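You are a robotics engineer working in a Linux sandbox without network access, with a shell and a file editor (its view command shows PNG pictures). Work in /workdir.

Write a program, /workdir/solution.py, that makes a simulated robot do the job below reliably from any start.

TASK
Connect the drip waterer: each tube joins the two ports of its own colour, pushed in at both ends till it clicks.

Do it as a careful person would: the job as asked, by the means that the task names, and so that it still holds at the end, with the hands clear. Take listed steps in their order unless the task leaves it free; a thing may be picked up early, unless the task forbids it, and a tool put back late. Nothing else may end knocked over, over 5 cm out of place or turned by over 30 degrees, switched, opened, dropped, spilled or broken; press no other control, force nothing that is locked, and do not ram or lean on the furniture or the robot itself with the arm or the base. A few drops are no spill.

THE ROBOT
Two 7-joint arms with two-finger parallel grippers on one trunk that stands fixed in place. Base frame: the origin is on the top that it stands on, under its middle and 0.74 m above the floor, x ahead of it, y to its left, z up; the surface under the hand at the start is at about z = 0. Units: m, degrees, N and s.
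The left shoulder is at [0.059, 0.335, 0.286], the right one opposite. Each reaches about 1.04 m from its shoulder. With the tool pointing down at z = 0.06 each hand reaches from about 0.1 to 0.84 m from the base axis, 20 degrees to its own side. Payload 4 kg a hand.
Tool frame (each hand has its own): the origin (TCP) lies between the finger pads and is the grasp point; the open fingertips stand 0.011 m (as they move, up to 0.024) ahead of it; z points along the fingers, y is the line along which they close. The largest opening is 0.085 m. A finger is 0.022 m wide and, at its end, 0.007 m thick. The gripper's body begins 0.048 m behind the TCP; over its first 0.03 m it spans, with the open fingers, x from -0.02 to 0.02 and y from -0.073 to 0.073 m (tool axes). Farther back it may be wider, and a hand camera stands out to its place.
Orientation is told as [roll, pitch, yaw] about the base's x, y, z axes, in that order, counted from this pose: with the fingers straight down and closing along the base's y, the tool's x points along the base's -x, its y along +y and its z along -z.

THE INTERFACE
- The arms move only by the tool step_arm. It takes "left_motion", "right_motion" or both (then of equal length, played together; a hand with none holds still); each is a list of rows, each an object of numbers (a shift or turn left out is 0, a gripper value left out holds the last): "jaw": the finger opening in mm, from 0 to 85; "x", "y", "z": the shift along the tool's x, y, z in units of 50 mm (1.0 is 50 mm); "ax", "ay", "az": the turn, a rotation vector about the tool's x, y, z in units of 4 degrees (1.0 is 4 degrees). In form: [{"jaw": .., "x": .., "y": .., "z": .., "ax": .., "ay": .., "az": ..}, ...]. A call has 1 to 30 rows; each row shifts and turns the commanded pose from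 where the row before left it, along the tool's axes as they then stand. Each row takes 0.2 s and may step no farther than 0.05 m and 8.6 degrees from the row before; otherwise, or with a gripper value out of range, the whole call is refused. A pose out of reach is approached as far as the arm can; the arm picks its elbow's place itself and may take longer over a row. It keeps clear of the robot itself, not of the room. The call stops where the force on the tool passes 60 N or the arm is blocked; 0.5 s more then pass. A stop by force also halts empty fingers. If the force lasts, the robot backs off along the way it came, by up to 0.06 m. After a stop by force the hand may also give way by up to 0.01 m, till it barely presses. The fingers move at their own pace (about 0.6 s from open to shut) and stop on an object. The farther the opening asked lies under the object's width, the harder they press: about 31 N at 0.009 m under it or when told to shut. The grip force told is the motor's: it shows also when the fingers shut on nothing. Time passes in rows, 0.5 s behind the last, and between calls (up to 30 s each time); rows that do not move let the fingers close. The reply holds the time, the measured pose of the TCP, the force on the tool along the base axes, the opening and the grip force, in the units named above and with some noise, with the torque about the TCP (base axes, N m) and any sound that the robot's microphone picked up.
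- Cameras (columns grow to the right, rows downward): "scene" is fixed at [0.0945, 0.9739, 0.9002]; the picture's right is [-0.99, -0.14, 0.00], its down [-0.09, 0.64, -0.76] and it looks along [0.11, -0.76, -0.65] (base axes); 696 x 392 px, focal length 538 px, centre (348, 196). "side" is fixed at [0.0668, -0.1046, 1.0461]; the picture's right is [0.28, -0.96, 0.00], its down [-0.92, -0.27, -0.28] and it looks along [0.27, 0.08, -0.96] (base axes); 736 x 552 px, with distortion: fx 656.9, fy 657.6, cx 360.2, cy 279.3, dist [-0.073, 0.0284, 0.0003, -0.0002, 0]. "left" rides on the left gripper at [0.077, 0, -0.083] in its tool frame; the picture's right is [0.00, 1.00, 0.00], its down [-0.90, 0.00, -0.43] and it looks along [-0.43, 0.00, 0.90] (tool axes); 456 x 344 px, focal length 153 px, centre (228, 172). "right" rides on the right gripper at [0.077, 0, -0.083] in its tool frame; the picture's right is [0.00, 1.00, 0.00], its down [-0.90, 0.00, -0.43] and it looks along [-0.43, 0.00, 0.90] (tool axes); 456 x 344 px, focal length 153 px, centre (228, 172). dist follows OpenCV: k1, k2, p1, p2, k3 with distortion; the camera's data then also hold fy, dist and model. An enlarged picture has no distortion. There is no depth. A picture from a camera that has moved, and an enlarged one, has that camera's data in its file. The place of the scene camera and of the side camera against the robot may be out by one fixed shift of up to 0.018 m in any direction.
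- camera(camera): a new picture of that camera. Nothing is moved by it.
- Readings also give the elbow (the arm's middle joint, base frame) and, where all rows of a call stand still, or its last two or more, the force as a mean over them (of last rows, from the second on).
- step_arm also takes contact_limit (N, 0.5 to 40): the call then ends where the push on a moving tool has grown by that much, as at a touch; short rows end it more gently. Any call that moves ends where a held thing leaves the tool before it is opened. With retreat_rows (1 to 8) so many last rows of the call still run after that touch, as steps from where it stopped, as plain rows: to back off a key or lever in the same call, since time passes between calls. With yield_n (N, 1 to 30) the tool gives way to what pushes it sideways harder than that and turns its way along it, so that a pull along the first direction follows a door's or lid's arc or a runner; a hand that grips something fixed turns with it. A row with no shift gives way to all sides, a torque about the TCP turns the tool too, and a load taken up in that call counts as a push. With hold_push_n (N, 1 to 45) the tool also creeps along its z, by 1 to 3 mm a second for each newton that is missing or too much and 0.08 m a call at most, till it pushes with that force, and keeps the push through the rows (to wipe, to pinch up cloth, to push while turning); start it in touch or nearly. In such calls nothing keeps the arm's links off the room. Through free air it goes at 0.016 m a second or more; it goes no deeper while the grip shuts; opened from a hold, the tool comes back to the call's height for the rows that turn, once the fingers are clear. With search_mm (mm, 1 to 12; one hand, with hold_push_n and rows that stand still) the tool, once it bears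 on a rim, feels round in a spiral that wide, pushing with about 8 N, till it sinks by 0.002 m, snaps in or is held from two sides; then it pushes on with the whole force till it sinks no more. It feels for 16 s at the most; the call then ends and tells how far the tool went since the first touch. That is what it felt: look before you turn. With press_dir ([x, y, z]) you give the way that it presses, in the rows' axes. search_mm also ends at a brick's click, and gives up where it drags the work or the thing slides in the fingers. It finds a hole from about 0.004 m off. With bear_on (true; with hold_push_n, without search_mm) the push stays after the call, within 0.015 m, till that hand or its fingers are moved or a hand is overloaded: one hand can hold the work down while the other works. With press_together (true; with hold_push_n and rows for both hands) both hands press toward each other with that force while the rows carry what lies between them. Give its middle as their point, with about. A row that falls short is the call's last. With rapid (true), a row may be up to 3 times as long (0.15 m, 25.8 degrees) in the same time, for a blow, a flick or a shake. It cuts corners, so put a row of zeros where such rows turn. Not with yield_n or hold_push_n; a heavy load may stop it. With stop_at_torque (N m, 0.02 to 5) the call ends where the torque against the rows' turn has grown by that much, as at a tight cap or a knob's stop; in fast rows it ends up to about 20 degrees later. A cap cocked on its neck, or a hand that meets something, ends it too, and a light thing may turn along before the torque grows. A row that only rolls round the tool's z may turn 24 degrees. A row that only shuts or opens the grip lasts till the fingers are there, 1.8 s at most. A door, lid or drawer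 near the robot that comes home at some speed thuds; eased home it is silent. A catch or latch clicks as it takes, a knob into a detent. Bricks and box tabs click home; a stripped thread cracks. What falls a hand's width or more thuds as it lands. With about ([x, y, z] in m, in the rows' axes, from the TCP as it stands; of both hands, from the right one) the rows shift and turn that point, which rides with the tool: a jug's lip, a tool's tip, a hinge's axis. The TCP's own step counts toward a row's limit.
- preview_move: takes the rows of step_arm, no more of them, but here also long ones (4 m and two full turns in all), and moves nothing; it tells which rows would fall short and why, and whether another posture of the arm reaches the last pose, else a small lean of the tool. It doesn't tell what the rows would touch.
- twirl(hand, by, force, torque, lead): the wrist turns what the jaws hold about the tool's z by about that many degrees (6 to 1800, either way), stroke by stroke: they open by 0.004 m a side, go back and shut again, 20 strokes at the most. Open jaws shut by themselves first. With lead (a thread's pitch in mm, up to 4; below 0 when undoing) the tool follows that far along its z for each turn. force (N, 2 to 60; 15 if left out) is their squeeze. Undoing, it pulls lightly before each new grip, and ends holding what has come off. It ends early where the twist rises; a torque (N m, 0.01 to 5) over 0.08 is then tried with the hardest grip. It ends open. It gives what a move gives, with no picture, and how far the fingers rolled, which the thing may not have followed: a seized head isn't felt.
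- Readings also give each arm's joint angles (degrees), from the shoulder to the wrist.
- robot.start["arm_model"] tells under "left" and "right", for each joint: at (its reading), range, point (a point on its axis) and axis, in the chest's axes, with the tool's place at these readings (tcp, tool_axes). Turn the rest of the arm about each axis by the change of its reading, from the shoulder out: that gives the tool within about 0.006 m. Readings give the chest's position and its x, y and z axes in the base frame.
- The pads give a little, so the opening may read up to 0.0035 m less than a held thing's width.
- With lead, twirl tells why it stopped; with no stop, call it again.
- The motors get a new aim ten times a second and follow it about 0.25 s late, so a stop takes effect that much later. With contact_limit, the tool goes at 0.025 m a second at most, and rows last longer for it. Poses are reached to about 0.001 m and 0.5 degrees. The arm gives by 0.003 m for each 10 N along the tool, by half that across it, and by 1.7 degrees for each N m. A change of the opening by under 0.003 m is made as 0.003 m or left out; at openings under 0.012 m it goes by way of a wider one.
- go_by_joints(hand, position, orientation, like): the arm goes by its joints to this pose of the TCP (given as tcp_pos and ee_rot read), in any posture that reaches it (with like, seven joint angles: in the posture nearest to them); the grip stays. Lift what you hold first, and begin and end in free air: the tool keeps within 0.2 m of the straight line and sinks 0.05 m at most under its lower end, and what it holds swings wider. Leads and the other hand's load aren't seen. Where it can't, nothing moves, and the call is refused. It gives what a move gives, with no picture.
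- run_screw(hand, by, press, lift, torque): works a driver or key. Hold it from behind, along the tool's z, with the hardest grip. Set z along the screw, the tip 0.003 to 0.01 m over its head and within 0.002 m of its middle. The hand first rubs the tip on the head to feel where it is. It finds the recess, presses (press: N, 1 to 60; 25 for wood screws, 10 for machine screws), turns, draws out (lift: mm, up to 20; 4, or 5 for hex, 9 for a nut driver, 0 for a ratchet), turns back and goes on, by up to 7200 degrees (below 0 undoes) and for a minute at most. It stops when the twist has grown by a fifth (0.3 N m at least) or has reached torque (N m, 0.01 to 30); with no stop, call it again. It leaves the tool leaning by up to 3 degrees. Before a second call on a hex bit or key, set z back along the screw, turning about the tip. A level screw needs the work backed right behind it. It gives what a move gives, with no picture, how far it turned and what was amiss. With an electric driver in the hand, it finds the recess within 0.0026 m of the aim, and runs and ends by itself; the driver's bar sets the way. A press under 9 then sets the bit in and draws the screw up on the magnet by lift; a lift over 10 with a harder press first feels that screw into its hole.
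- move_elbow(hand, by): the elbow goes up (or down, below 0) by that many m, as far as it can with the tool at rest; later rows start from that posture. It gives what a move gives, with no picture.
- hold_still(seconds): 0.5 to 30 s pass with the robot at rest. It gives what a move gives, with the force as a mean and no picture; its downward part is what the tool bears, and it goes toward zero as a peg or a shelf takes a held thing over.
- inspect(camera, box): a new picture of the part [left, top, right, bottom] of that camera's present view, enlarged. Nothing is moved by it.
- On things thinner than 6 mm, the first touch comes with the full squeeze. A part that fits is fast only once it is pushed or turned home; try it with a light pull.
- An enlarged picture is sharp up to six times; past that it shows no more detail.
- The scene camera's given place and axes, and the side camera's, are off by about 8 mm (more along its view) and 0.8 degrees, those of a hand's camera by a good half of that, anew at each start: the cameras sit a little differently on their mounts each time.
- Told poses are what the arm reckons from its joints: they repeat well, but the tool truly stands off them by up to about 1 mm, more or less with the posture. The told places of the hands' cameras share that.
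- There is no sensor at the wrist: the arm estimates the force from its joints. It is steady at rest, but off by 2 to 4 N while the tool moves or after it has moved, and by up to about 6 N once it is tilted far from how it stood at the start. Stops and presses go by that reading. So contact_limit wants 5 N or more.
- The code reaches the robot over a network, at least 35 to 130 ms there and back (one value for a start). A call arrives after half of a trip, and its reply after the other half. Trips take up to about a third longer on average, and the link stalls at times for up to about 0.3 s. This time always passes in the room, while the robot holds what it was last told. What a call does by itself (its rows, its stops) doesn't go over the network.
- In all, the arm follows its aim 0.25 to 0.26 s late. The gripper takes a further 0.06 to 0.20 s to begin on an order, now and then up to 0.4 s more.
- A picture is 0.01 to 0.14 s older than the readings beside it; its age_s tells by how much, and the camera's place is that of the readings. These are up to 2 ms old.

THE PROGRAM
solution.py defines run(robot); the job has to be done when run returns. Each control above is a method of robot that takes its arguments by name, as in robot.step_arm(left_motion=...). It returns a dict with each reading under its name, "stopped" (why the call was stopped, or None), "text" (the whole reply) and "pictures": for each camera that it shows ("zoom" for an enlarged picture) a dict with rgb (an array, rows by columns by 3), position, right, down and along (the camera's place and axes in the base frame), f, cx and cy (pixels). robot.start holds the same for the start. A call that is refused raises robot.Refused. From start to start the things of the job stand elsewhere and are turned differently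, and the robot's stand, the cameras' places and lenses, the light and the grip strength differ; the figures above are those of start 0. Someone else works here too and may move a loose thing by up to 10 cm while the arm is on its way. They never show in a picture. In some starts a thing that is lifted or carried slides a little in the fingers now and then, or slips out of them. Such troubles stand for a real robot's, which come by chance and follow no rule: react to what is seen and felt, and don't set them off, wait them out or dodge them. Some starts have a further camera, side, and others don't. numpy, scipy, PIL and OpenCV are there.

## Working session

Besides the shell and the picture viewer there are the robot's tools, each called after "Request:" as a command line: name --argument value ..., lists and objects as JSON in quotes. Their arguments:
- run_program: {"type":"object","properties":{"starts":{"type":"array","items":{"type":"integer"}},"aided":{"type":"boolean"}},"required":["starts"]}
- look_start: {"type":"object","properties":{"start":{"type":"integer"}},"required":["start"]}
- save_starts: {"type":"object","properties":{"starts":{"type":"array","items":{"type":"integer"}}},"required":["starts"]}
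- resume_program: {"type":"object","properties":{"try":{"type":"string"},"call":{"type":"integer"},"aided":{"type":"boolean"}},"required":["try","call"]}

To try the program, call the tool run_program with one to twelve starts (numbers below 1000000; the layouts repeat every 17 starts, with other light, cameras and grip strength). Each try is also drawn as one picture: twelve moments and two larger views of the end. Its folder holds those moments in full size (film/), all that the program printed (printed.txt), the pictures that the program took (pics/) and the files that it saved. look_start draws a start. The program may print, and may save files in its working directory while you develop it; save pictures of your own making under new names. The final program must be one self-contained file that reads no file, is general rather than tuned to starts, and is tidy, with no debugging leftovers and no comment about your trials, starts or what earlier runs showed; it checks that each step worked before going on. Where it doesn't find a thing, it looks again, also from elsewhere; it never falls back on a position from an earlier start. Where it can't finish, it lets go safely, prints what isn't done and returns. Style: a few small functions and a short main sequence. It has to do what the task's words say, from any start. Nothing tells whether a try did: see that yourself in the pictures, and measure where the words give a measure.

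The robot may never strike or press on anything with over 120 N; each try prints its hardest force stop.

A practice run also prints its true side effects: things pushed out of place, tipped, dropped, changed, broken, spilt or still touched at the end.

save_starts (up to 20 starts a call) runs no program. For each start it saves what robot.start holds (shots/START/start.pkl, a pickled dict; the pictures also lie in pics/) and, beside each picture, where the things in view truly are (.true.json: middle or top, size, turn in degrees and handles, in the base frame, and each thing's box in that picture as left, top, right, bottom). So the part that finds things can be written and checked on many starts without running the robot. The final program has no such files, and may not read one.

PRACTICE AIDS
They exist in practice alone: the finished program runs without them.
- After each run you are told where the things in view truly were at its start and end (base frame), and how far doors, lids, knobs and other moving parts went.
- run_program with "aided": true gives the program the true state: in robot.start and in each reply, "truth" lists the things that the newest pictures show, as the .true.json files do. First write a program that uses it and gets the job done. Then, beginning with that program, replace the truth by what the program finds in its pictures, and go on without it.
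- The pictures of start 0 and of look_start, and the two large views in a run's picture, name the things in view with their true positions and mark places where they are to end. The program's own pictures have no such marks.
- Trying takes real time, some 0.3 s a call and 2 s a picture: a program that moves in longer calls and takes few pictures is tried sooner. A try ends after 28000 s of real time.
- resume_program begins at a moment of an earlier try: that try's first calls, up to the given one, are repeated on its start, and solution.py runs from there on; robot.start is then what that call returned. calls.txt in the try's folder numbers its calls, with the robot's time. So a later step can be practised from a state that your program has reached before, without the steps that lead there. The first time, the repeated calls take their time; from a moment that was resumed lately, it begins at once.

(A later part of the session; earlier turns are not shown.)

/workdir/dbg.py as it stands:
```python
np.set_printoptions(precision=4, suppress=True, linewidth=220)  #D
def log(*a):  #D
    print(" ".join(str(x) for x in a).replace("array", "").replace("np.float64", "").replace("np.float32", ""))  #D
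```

Request:
run_program --starts '[16,7,8]'

```text
start 16: the program crashed; ended at 130 s after 109 calls; force stops 0; side effects: none; picture: runs/011_start16/film.png
truly, at the start (base frame, m): red tube middle [0.241, 0.073, 0.003]; red coupler middle [0.268, 0.351, 0.007], turned -8.0 degrees; red coupler middle [0.194, -0.202, 0.007], turned -8.0 degrees; blue tube middle [0.239, -0.018, 0.006]; blue coupler middle [0.213, 0.23, 0.007], turned 110.0 degrees; blue coupler middle [0.272, -0.264, 0.007], turned 4.0 degrees; green tube middle [0.369, -0.248, 0.004]; green coupler middle [0.333, -0.067, 0.007], turned 10.0 degrees; green coupler middle [0.405, -0.429, 0.007], turned 10.0 degrees; yellow tube middle [0.439, -0.145, 0.004]; yellow coupler middle [0.451, 0.009, 0.007], turned -6.0 degrees; yellow coupler middle [0.426, -0.299, 0.007], turned -6.0 degrees; white tube middle [0.241, 0.11, 0.006]; white coupler middle [0.309, 0.237, 0.007], turned 131.0 degrees; white coupler middle [0.177, -0.018, 0.007], turned -23.0 degrees; water canister middle [0.555, 0.14, 0.083], turned -94.0 degrees
truly, at the end (base frame, m): red tube middle [0.241, 0.073, 0.003]; red coupler middle [0.268, 0.351, 0.007], turned -8.0 degrees; red coupler middle [0.194, -0.202, 0.007], turned -8.0 degrees; blue tube middle [0.239, -0.018, 0.006]; blue coupler middle [0.213, 0.23, 0.007], turned 110.0 degrees; blue coupler middle [0.272, -0.264, 0.007], turned 4.0 degrees; green tube middle [0.369, -0.248, 0.004]; green coupler middle [0.333, -0.067, 0.007], turned 10.0 degrees; green coupler middle [0.405, -0.429, 0.007], turned 10.0 degrees; yellow tube middle [0.439, -0.145, 0.004]; yellow coupler middle [0.451, 0.009, 0.007], turned -6.0 degrees;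 yellow coupler middle [0.426, -0.299, 0.007], turned -6.0 degrees; white tube middle [0.241, 0.11, 0.006]; white coupler middle [0.309, 0.237, 0.007], turned 131.0 degrees; white coupler middle [0.177, -0.018, 0.007], turned -23.0 degrees; silver dragon planter middle [0.657, -0.181, 0.077], turned -74.0 degrees
   mount [-0.0016 -0.0017 -0.0115  0.0098 -0.0099 -0.0024  0.4795 -0.0553  0.0388] 25 0.0006853878181717291
   canister at [ 0.4396  0.1478 -4.3143] was None
   left planter at [ 0.5786  0.2926 22.2762] was None
   right planter at [ 0.5901 -0.1745  7.1297] was None
   room -0.026 -> 0.013 [ 0.5786  0.2926 22.2762] [0.5738 0.3267 2.2762]
nudge left planter [ 0.5786  0.2926 22.2762] [0.5738 0.3267 2.2762] None
Setback: the left planter is out of reach
   room -0.026 -> 0.013 [ 0.5786  0.2926 22.2762] [0.5738 0.3267 2.2762]
nudge left planter [ 0.5786  0.2926 22.2762] [0.5738 0.3267 2.2762] None
Setback: the left planter is out of reach
   room -0.026 -> 0.013 [ 0.5786  0.2926 22.2762] [0.5738 0.3267 2.2762]
nudge left planter [ 0.5786  0.2926 22.2762] [0.5738 0.3267 2.2762] None
Setback: the left planter is out of reach
   room -0.025 -> 0.012 [ 0.5901 -0.1745  7.1297] [ 0.5917 -0.238  27.1297]
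nudge right planter [ 0.5901 -0.1745  7.1297] [ 0.5917 -0.238  27.1297] ((7.129723096149944), 12, -6)
   mount [ 0.0007 -0.0074 -0.0002 -0.0065  0.0064 -0.0002  0.4789 -0.0547  0.1093] 25 0.0005194043304051728
   grip 0.0094 [ 0.  -0.3 -0.3] [-4.7  3.   2. ]
     > stopped in row 14 (right hand): the held thing left the tool; the commanded pose is now the measured one None [ 0.6348 -0.2812  0.0981] [-2.7 -0.2  1. ] 123.7
   slid [-6.9071 13.1798  0.7925] [-1.9  0.6  0. ] 0.0
     fly right [ 0.6304 -0.2806  0.21   27.1297 12.     -6.    ] strain 2.68 [-24.  42. -53.  83.  42.  61. 172.]
     > stopped (right hand): the arm was blocked (upper arm on something outside); the commanded pose is now the measured one None [ 0.6304 -0.2777  0.1811] [-2.3 -0.3 -0.3] 129.7
Traceback (most recent call last):
  File "solution.py", line 1035, in run
    job.let_go()
    ~~~~~~~~~~^^
  File "solution.py", line 957, in let_go
    arm.fly(arm.place * [1, 1, 0] + TRAVEL_HEIGHT * UP, arm.lean)
    ~~~~~~~^^^^^^^^^^^^^^^^^^^^^^^^^^^^^^^^^^^^^^^^^^^^^^^^^^^^^^
  File "solution.py", line 549, in fly
    raise Setback(f"the {self.name} arm was stopped: {reply['stopped']}")
<run_path>.Setback: the right arm was stopped: stopped (right hand): the arm was blocked (upper arm on something outside); the commanded pose is now the measured one

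start 7: the program ran to its end; ended at 589 s after 482 calls; force stops 0; side effects: none; picture: runs/011_start7/film.png
truly, at the start (base frame, m): red tube middle [0.19, 0.05, 0.003]; red coupler middle [0.143, 0.326, 0.007], turned 8.0 degrees; red coupler middle [0.238, -0.225, 0.007], turned 8.0 degrees; blue tube middle [0.366, 0.148, 0.003]; blue coupler middle [0.424, 0.39, 0.007], turned -15.0 degrees; blue coupler middle [0.308, -0.095, 0.007], turned -16.0 degrees; green tube middle [0.425, -0.081, 0.004]; green coupler middle [0.418, 0.103, 0.007], turned 1.0 degrees; green coupler middle [0.432, -0.266, 0.007], turned 1.0 degrees; yellow tube middle [0.387, -0.214, 0.004]; yellow coupler middle [0.386, -0.059, 0.007], turned -1.0 degrees; yellow coupler middle [0.388, -0.368, 0.007], turned -1.0 degrees; white tube middle [0.309, 0.151, 0.004]; white coupler middle [0.313, 0.295, 0.007], turned -3.0 degrees; white coupler middle [0.305, 0.007, 0.007], turned -3.0 degrees; water canister middle [0.57, 0.151, 0.083], turned -88.0 degrees
truly, at the end (base frame, m): red tube middle [0.19, 0.05, 0.003]; red coupler middle [0.143, 0.326, 0.007], turned 8.0 degrees; red coupler middle [0.238, -0.225, 0.007], turned 8.0 degrees; blue tube middle [0.371, 0.12, 0.017]; blue coupler middle [0.496, 0.272, 0.036], turned 97.0 degrees; blue coupler middle [0.469, -0.015, 0.036], turned 172.0 degrees; green tube middle [0.425, -0.081, 0.004]; green coupler middle [0.418, 0.103, 0.007], turned 0.0 degrees; green coupler middle [0.432, -0.266, 0.007], turned -2.0 degrees; yellow tube middle [0.441, -0.19, 0.024]; yellow coupler middle [0.469, -0.135, 0.036], turned -34.0 degrees; yellow coupler middle [0.555, -0.199, 0.036], turned 86.0 degrees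; white tube middle [0.385, 0.075, 0.028]; white coupler middle [0.445, 0.147, 0.036], turned -83.0 degrees; white coupler middle [0.469, 0.025, 0.036], turned 96.0 degrees; black velvet planter middle [0.562, 0.326, 0.077], turned -78.0 degrees
] to pump left [ 92.  28. -15.]
Setback: the left arm found no way: it found no way there; nothing moved
connect green [0.4187 0.1033] to pump left [ 91.  28. -15.]
Setback: the left arm found no way: it found no way there; nothing moved
connect green [0.4186 0.1031] to pump left [ 91.  28. -15.]
Setback: the left arm found no way: it found no way there; nothing moved
connect green [0.4186 0.1032] to pump left [ 91.  28. -15.]
Setback: the left arm found no way: it found no way there; nothing moved
connect green [0.4187 0.1033] to pump left [ 90.  28. -15.]
Setback: the left arm found no way: it found no way there; nothing moved
connect green [0.4185 0.1031] to pump left [ 92.  28. -15.]
Setback: the left arm found no way: it found no way there; nothing moved
connect green [0.4186 0.1032] to pump left [ 91.  28. -15.]
Setback: the left arm found no way: it found no way there; nothing moved
                                                                                                                                                                                                                                                                                                                                                                                                                                                                                                                                                                                                                                                                                                                                                                                                                                                                                                                                                                                                                                                                                                                                                                                                                                                                                                   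                                                                                                                                                                                                                                                         
open: [('pump', 'green'), ('right planter', 'green'), ('pump', 'red'), ('left planter', 'red')]

start 8: the program ran to its end; ended at 750 s after 517 calls; force stops 0; side effects: none; picture: runs/011_start8/film.png
truly, at the start (base frame, m): red tube middle [0.278, 0.136, 0.003]; red coupler middle [0.225, 0.41, 0.007], turned 12.0 degrees; red coupler middle [0.295, -0.142, 0.007], turned -8.0 degrees; blue tube middle [0.262, -0.067, 0.003]; blue coupler middle [0.262, 0.182, 0.007], turned -2.0 degrees; blue coupler middle [0.262, -0.317, 0.007], turned -2.0 degrees; green tube middle [0.381, -0.145, 0.004]; green coupler middle [0.318, 0.028, 0.007], turned 21.0 degrees; green coupler middle [0.445, -0.318, 0.007], turned 22.0 degrees; yellow tube middle [0.365, -0.189, 0.006]; yellow coupler middle [0.408, -0.041, 0.008], turned 68.0 degrees; yellow coupler middle [0.348, -0.342, 0.007], turned -7.0 degrees; white tube middle [0.395, 0.089, 0.004]; white coupler middle [0.36, 0.23, 0.007], turned 9.0 degrees; white coupler middle [0.43, -0.051, 0.007], turned 7.0 degrees; water canister middle [0.601, 0.134, 0.083], turned -94.0 degrees
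truly, at the end (base frame, m): red tube middle [0.368, 0.128, 0.015]; red coupler middle [0.482, 0.341, 0.036], turned 127.0 degrees; red coupler middle [0.469, -0.055, 0.036], turned -97.0 degrees; blue tube middle [0.382, 0.112, 0.016]; blue coupler middle [0.514, 0.268, 0.036], turned 113.0 degrees; blue coupler middle [0.469, -0.015, 0.036], turned 88.0 degrees; green tube middle [0.404, -0.215, 0.022]; green coupler middle [0.469, -0.095, 0.036], turned -75.0 degrees; green coupler middle [0.497, -0.322, 0.036], turned -96.0 degrees; yellow tube middle [0.407, -0.202, 0.026]; yellow coupler middle [0.469, -0.135, 0.036], turned -68.0 degrees; yellow coupler middle [0.502, -0.242, 0.036], turned -103.0 degrees; white tube middle [0.398, 0.08, 0.028]; white coupler middle [0.475, 0.142, 0.036], turned -87.0 degrees; white coupler middle [0.469, 0.025, 0.036], turned -103.0 degrees; black velvet planter middle [0.567, 0.335, 0.077], turned -66.0 degrees
2 0.97
   grip 0.0149 [-0.  -0.   0.2] [ 0.  -1.9  0.1]
   hold [-0.2 -0.9  0.8 -0.4  0.2] 0.83
   hold [-0.9 -0.3 -0.2  1.4 -0.2] 0.82
   socket [ 0.    0.25 -0.5 ] 0.91 1.0
   pushed [1.1 0.4 0.2] [-1.7 -2.5 -0.7] snap ): it sank and bears again, or is held fro [ 31.  42. -20. 103.  46.  43.  99.]
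   pulled 0.1 4.3
   no plan for green [ 0.3342 -0.0344] 97 pump left
   no plan for green [ 0.3342 -0.0344] 97 pump right
shift green [ 0.3342 -0.0344] 97 left [ 0.3395 -0.069 ] [102.   0.   0.] 0.003
   grip 0.0041 [ 0.1  0.3 -0.5] [0.6 0.  1.2]
   rest at [ 0.34 -0.08] 97 0.07
connect green [ 0.3352 -0.0747] to pump left [91. 16.  0.]
   close [0.3431 0.3062] -2.5 0.93
   grip 0.0149 [ 0.4 -0.5  0.1] [-0.1 -0.5  3.1]
   hold [-0.3 -0.9 -0.4 -0.6  0.3] 0.78
   hold [-0.8  0.9  0.4  0.3 -3. ] 0.8
   socket [ 0.    0.75 -0.25] 0.85 1.0
   pushed [ 1.6 -0.7  0.4] [-1.4  2.4  0.6] snap : it sank and bears again, or is held from [ 42.  49. -18.  84.  35.  46. 103.]
   pulled 0.2 3.7
                                                                                                                                                                                                                                                                                                                                                                                                                                                                                                                                                                                                                                                                                                                                                                                                                                                                                                                                                                                                                                                                                                                                                                                                                                                                                                                                                                                                                                                                                                                                                            
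open: []
```

```bash
cd /workdir && grep -v "hold \|socket\|pulled\|close" runs/011_start7/printed.txt | cut -c1-190 | head -48; echo; grep -v "hold \|socket\|pulled\|close\|pushed\|grip" runs/011_start8/printed.txt | cut -c1-190; ls runs/011_start16/pics | grep png | tail -4;  ls runs/011_start7/pics | grep png | sed -n 28,40p | tr '\n' ' '
```

```text
   mount [-0.0006 -0.0011  0.0086 -0.0069 -0.011  -0.0058  0.4799 -0.0538  0.0866] 25 0.00020321489138196958
   canister at [0.4557 0.1495 2.6   ] was None
   left planter at [ 0.4982  0.3149 11.6032] was None
   right planter at [  0.5675  -0.1809 -32.3946] was None
   room -0.023 -> 0.002 [  0.5675  -0.1809 -32.3946] [ 0.5581 -0.2483 -8.3946]
nudge right planter [  0.5675  -0.1809 -32.3946] [ 0.5581 -0.2483 -8.3946] ((-32.39460118660564), 0, 0)
   mount [-0.0001 -0.0066  0.0071 -0.0115 -0.0022 -0.0072  0.4802 -0.0544  0.1873] 25 0.0005957693232917678
     > stopped in row 6 (right hand): the force on the tool changed by as much as was asked; the commanded pose now lies on the row's line, as far along as the tool got None [ 0.5475 -0.2569
   grip 0.0089 [-0.4  1.5  0.7] [-3.6  3.   2.9]
   slid [1.0597 8.7073 0.9   ] [-4.  11.1  0.6] 0.0089
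   right planter at [ 0.5621 -0.2394 -7.9919] was [  0.5675  -0.1809 -32.3946]
connect white [0.3058 0.0075] to pump right [-94.  22.   0.]
   grip 0.0149 [-0.3 -0.3 -0.2] [-0.3  1.6  0.6]
   pushed [-0.5 -0.   1.5] [-1.4  1.4  1. ] snap ): it sank and bears again, or is held fro [ 19.  48. -43. 108.  79.  41.  66.]
connect white [0.3115 0.2243] to canister left [99. 28.  0.]
   grip 0.0149 [0.5 0.4 0. ] [-1.4 -1.7 -0.5]
   pushed [ 0.5 -0.4  0.8] [-0.3 -1.3 -0.1] snap : it sank and bears again, or is held from [ 38.  39. -15. 122.  74.  42.  66.]
connect yellow [ 0.3872 -0.0589] to pump left [91. 16.  0.]
   grip 0.0149 [-0.1 -0.5  0.4] [-0.6 -1.   0.4]
   pushed [ 1.8 -0.4  0.6] [-1.3  0.  -0.9] snap : it sank and bears again, or is held from [ 45.  53. -19.  77.  36.  51. 101.]
connect yellow [ 0.3873 -0.3634] to right planter right [-68.  10. -15.]
   grip 0.0151 [0.  0.3 0.3] [-0.6  1.5  0.7]
   pushed [2.2 0.2 0.5] [-0.8  1.8  2.1] snap ): it sank and bears again, or is held fro [ -6.  43. -28. 102.  28.  33. 135.]
connect blue [ 0.3092 -0.0935] to pump right [-104.   22.    0.]
   grip 0.0149 [ 0.  -0.4  0. ] [-0.3  1.  -0.7]
   pushed [ 1.7 -0.2  0.8] [-1.9  2.2 -0.3] snap ): it sank and bears again, or is held fro [ 25.  44. -33. 108.  68.  40.  75.]
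connect blue [0.4212 0.3795] to left planter left [76. 22.  0.]
   grip 0.0149 [0.3 0.5 0. ] [-1.4 -1.1 -0.1]
   pushed [1.2 0.1 1.1] [0.  0.8 0.6] snap : it sank and bears again, or is held from [-42.  53. -63. 131. 105.  34.  68.]
connect green [0.4183 0.1031] to pump left [ 93.  28. -15.]
Setback: the left arm found no way: it found no way there; nothing moved
connect green [0.4185 0.1032] to pump left [ 92.  28. -15.]
Setback: the left arm found no way: it found no way there; nothing moved
connect green [0.4187 0.1033] to pump left [ 90.  28. -15.]
Setback: the left arm found no way: it found no way there; nothing moved
connect green [0.4187 0.1033] to pump left [ 91.  28. -15.]
Setback: the left arm found no way: it found no way there; nothing moved
connect green [0.4187 0.1032] to pump left [ 91.  28. -15.]
Setback: the left arm found no way: it found no way there; nothing moved
connect green [0.4187 0.1033] to pump left [ 91.  28. -15.]
Setback: the left arm found no way: it found no way there; nothing moved
connect green [0.4185 0.1031] to pump left [ 92.  28. -15.]
Setback: the left arm found no way: it found no way there; nothing moved
connect green [0.4184 0.1031] to pump left [ 92.  28. -15.]
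Setback: the left arm found no way: it found no way there; nothing moved
connect green [0.4184 0.1032] to pump left [ 92.  28. -15.]
Setback: the left arm found no way: it found no way there; nothing moved
connect green [0.4187 0.1034] to pump left [ 91.  28. -15.]

   mount [ 0.0024  0.0009  0.0059 -0.002  -0.0012 -0.0067  0.4794 -0.055  -0.0262] 25 0.00027602751238305794
   canister at [ 0.486   0.1414 -2.4305] was None
   left planter at [ 0.508   0.3089 23.3179] was None
   right planter at [ 0.5103 -0.2829 -3.0466] was None
connect white [0.3613 0.2298] to canister left [105.  28.   0.]
   no plan for white [ 0.4412 -0.0409] -48 pump right
connect yellow [ 0.4088 -0.0405] to pump left [68. 16.  0.]
connect white [ 0.4407 -0.0426] to pump right [-44.  28.   8.]
   mount [-0.0007 -0.0022 -0.0042 -0.0023 -0.0053  0.0048  0.4794 -0.0558 -0.0556] 20 0.0005716299662648417
connect yellow [ 0.34   -0.3433] to right planter right [-74.  22.  -8.]
connect blue [ 0.2619 -0.3162] to pump right [-90.  28. -15.]
   no plan for blue [0.2652 0.2177] 62 left planter left
connect green [ 0.4451 -0.318 ] to right planter right [-71.  22.   0.]
   no plan for blue [0.2648 0.2177] 62 left planter left
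connect green [ 0.3341 -0.0326] to pump left [100.  16.   0.]
Setback: the coupler does not lie as it seemed to
   no plan for blue [0.2635 0.2189] 62 left planter left
   no plan for green [ 0.3335 -0.032 ] 100 pump left
connect red [0.2261 0.4085] to left planter left [104.  22.  15.]
connect blue [0.2628 0.2184] to left planter left [62. 22.  8.]
   no plan for green [ 0.3333 -0.0341] 99 pump left
connect red [ 0.3011 -0.146 ] to pump right [-88.  16.   0.]
   no plan for green [ 0.3342 -0.0344] 97 pump left
   no plan for green [ 0.3342 -0.0344] 97 pump right
shift green [ 0.3342 -0.0344] 97 left [ 0.3395 -0.069 ] [102.   0.   0.] 0.003
   rest at [ 0.34 -0.08] 97 0.07
connect green [ 0.3352 -0.0747] to pump left [91. 16.  0.]
                                                                                                                                                                                              
open: []
101_zoom.png
105_zoom.png
122_zoom.png
126_zoom.png
077_zoom.png 094_zoom.png 098_zoom.png 109_zoom.png 110_zoom.png 111_zoom.png 112_zoom.png 113_zoom.png 114_zoom.png 122_zoom.png 130_zoom.png 137_zoom.png 138_zoom.png 
```

```bash
cd /workdir && cat build.sh && wc -l p1.py p2.py p3.py dbg.py && cat p2.py
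```

```text
cat p1.py dbg.py p2.py p3.py > solution.py
  446 p1.py
  158 p2.py
  431 p3.py
    3 dbg.py
 1038 total


# ---------------------------------------------------------------- moving

# How far out each elbow is at ease, and how far it may go: there is a wall on the right.
ELBOW_ROOM = {"left": (0.40, 0.62), "right": (0.355, 0.39)}


def hand_outline():
    """Points on the outside of a slightly open gripper and of its camera, in tool axes."""
    depth, half_x, half_y = np.array([(-0.2, 0.05, 0.05), (-0.10, 0.045, 0.05), (-0.078, 0.045, 0.067), (-0.075, 0.02, 0.067),
                                      (-0.067, 0.02, 0.067), (-0.027, 0.02, 0.042), (-0.013, 0.013, 0.028),
                                      (0.012, 0.011, 0.025), (0.024, 0.011, 0.018)]).T
    border = [p for p in lattice(np.linspace(-1, 1, 3), np.linspace(-1, 1, 9)) if np.abs(p).max() == 1]
    gripper = [(a * np.interp(z, depth, half_x), b * np.interp(z, depth, half_y), z) for z in np.arange(0.024, -0.2, -0.008) for a, b in border]
    return np.vstack([gripper, lattice(np.linspace(0.05, 0.11, 5), np.linspace(-0.03, 0.03, 5), [-0.11, -0.065])])


HAND = hand_outline()


def grip_place(point, lean, jaw, floor=0.0):
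    """Where the TCP goes for the fingertips to straddle a point and all but touch what lies under it."""
    axes = attitude(*lean)
    tips = lattice([-0.011, 0.011], np.array([-1, 1]) * (jaw / 2000 + 0.007), [0.024]) @ axes.T
    return point + axes[:, 2] * (floor + 0.001 - tips[:, 2].min() - point[2]) / axes[2, 2]


class Arm:
    """One arm with its hand and camera."""

    def __init__(self, robot, name):
        self.robot, self.name, self.side = robot, name, 1 if name == "left" else -1
        self.model = {key: np.array(value) for key, value in robot.start["arm_model"][name].items()}
        self.chest = np.array(robot.start["chest position"])
        self.shoulder = self.chest + self.model["point"][1]
        self.mount, self.calibrated, self.clicks = np.zeros(6), False, 0
        self.read(robot.start)
        self.lean = np.array([robot.start[name + "_ee_rot"][2], 0.0, 0.0])

    def read(self, reply):
        self.place = np.array(reply[self.name + "_tcp_pos"])
        self.axes = Rotation.from_euler("xyz", reply[self.name + "_ee_rot"], degrees=True).as_matrix() @ FINGERS_DOWN
        self.joints = np.array(reply[self.name + "_joint angles"])
        self.force = np.array(reply[self.name + "_force"])
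        self.opening = reply[self.name + "_opening"]
        self.clicks += "snap" in str(reply.get("heard"))
        if (reply.get("stopped") or reply.get("heard")) and "sank and bears" not in str(reply.get("stopped")): log("     >", reply.get("stopped"), reply.get("heard"), self.place, self.force, reply["time"])  #D
        return reply

    def natural(self, yaw):
        """The same heading, counted the way round that this wrist can turn."""
        return self.side * ((self.side * yaw + 45) % 360 - 45)

    def forward(self, joints):
        """The tool's place and axes, and the elbow's place, at these joint angles."""
        model, turn, shift = self.model, np.eye(3), self.chest
        turns = Rotation.from_rotvec(model["axis"] * (joints - model["at"])[:, None], degrees=True).as_matrix()
        for k, (point, own) in enumerate(zip(model["point"], turns)):
            if k == 3:
                elbow = turn @ point + shift
            shift, turn = shift + turn @ (point - own @ point), turn @ own
        return turn @ model["tcp"] + shift, turn @ model["tool_axes"].T, elbow

    def strain(self, q, elbow):
        """How near a posture comes to each of its bounds: 0 is at ease, 1 is as far as it should go."""
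        ease, limit = ELBOW_ROOM[self.name]
        outward = (elbow[1] * self.side - ease) / (limit - ease)
        return np.maximum(0, [(45 - q[5]) / 22, (q[5] - 95) / 16, (abs(q[6]) - 135) / 25, (q[3] - 130) / 11, outward])

    def posture(self, place, lean):
        """Joint angles for a pose, with the elbow in and the wrist well bent, and their strain."""
        axes = attitude(*lean)

        def cost(q):
            p, a, elbow = self.forward(q)
            return np.r_[(p - place) * 1000, (a - axes).ravel() * 80, self.strain(q, elbow) * 0.3, (q[2] + 15) * 0.003]

        low, high = (self.model["range"] + [3, -3]).T
        low[5] = 15
        seed = np.clip(np.r_[self.joints[:6], self.joints[6] - self.side * (lean[0] - self.lean[0])], low + 1, high - 1)
        fit = least_squares(cost, seed, bounds=(low, high), x_scale=10.0, xtol=1e-4, ftol=1e-4, max_nfev=80)
        return fit.x, np.abs(fit.fun[:12]).max() + self.strain(fit.x, self.forward(fit.x)[2]).max()

    def fly(self, place, lean, stride=0.13):
        """Go through free air along a straight line, in short hops between chosen postures."""
        start, goal = np.r_[self.place, self.lean], np.r_[place, lean]
        count = int(max(np.linalg.norm((goal - start)[:3]) / stride, np.abs(goal - start)[3:].max() / 50)) + 1
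        for aim in np.linspace(start, goal, count + 1)[1:]:
            joints, strain = self.posture(aim[:3], aim[3:])
            reached, axes, _ = self.forward(joints)
            angles = Rotation.from_matrix(axes @ FINGERS_DOWN).as_euler("xyz", degrees=True)
            if strain > 1.2: log("     fly", self.name, aim, "strain %.2f" % strain, joints.round())  #D
            try:
                reply = self.robot.go_by_joints(hand=self.name, position=reached.tolist(), orientation=angles.tolist(), like=joints.tolist())
            except self.robot.Refused as refusal:
                raise Setback(f"the {self.name} arm found no way: {refusal}")
            self.lean = aim[3:]
            if self.read(reply)["stopped"]:
                raise Setback(f"the {self.name} arm was stopped: {reply['stopped']}")

    def glide(self, place, lean=None, pace=0.02, **options):
        """Move the tool in a straight line, by at most pace a row, turning it to a lean if one is given."""
        turn = np.zeros(3)
        if lean is not None:
            self.lean, turn = np.array(lean, float), Rotation.from_matrix(self.axes.T @ attitude(*lean)).as_rotvec()
        shift, rows = place - self.place, []
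        count = min(30, int(max(np.linalg.norm(shift) / pace, np.degrees(np.linalg.norm(turn)) / 6)) + 1)
        for k in range(count):
            axes = self.axes @ Rotation.from_rotvec(turn * k / count).as_matrix()
            rows.append(dict(zip(("x", "y", "z", "ax", "ay", "az"), (np.r_[axes.T @ shift / 0.05, np.degrees(turn) / 4] / count).tolist())))
        return self.step(rows, **options)

    def step(self, rows, **options):
        return self.read(self.robot.step_arm(**{self.name + "_motion": rows}, **options))

    def jaw(self, millimetres):
        self.step([{"jaw": millimetres}, {}])

    def grip(self, place, lean, jaw, width):
        """Come down along the fingers to a place and shut them there on something of this width."""
        self.jaw(jaw)
        self.glide(place - 0.02 * attitude(*lean)[:, 2], lean)
        self.rest(0.5)
        self.glide(place, lean, pace=0.004, contact_limit=8)
        self.rest(0.5)
        miss = self.place - place  #D
        if np.linalg.norm(self.place - place) > 0.0035:
            log("   down", miss * 1000, self.force)  #D
            raise Setback("the fingers met something on their way down")
        self.jaw(0)
        log("   grip", self.opening, np.round(miss * 1000, 1), self.force)  #D
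        if not width - 0.0035 < self.opening < width + 0.0022:
            raise Setback(f"the fingers shut to {self.opening * 1000:.1f} mm")

    def park(self):
        self.fly([0.56, 0.36 * self.side, 0.48], [30 * self.side, 25, 0], 0.2)

    def rest(self, seconds=0.6):
        self.read(self.robot.hold_still(seconds=seconds))

    def look(self, point, zoom):
        """An enlarged view about a point in the room."""
        local = self.axes.T @ (point - self.place) - [0.077, 0, -0.083]
        depth, half = max(local @ [-0.43, 0, 0.903], 0.01), np.array([228, 172]) / zoom
        middle = np.clip([228, 172] + 153 * np.array([local[1], local @ [-0.903, 0, -0.43]]) / depth, half, [456, 344] - half)
        box = [int(round(v)) for v in (*(middle - half), *(middle + half))]
        return View(self.robot.inspect(camera=self.name, box=box)["pictures"]["zoom"], self.mount)

    def panorama(self):
        """One sharp view of all that lies in front of the fingers, pieced together from enlarged pictures."""
        whole, f, centre = np.zeros((688, 1368, 3), np.uint8), 459.0, np.array([684.0, 516.0])
        for top, left in itertools.product((0, 114), (0, 152, 304)):
            tile = self.robot.inspect(camera=self.name, box=[left, top, left + 152, top + 115])["pictures"]["zoom"]
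            scale = f / tile["f"]
            shift = centre - 0.5 - scale * (np.array([tile["cx"], tile["cy"]]) - 0.5)
            cv2.warpAffine(tile["rgb"], np.c_[np.eye(2) * scale, shift], whole.shape[1::-1], whole, borderMode=cv2.BORDER_TRANSPARENT)
        return View({**tile, "rgb": whole, "f": f, "cx": centre[0], "cy": centre[1]}, self.mount)
```

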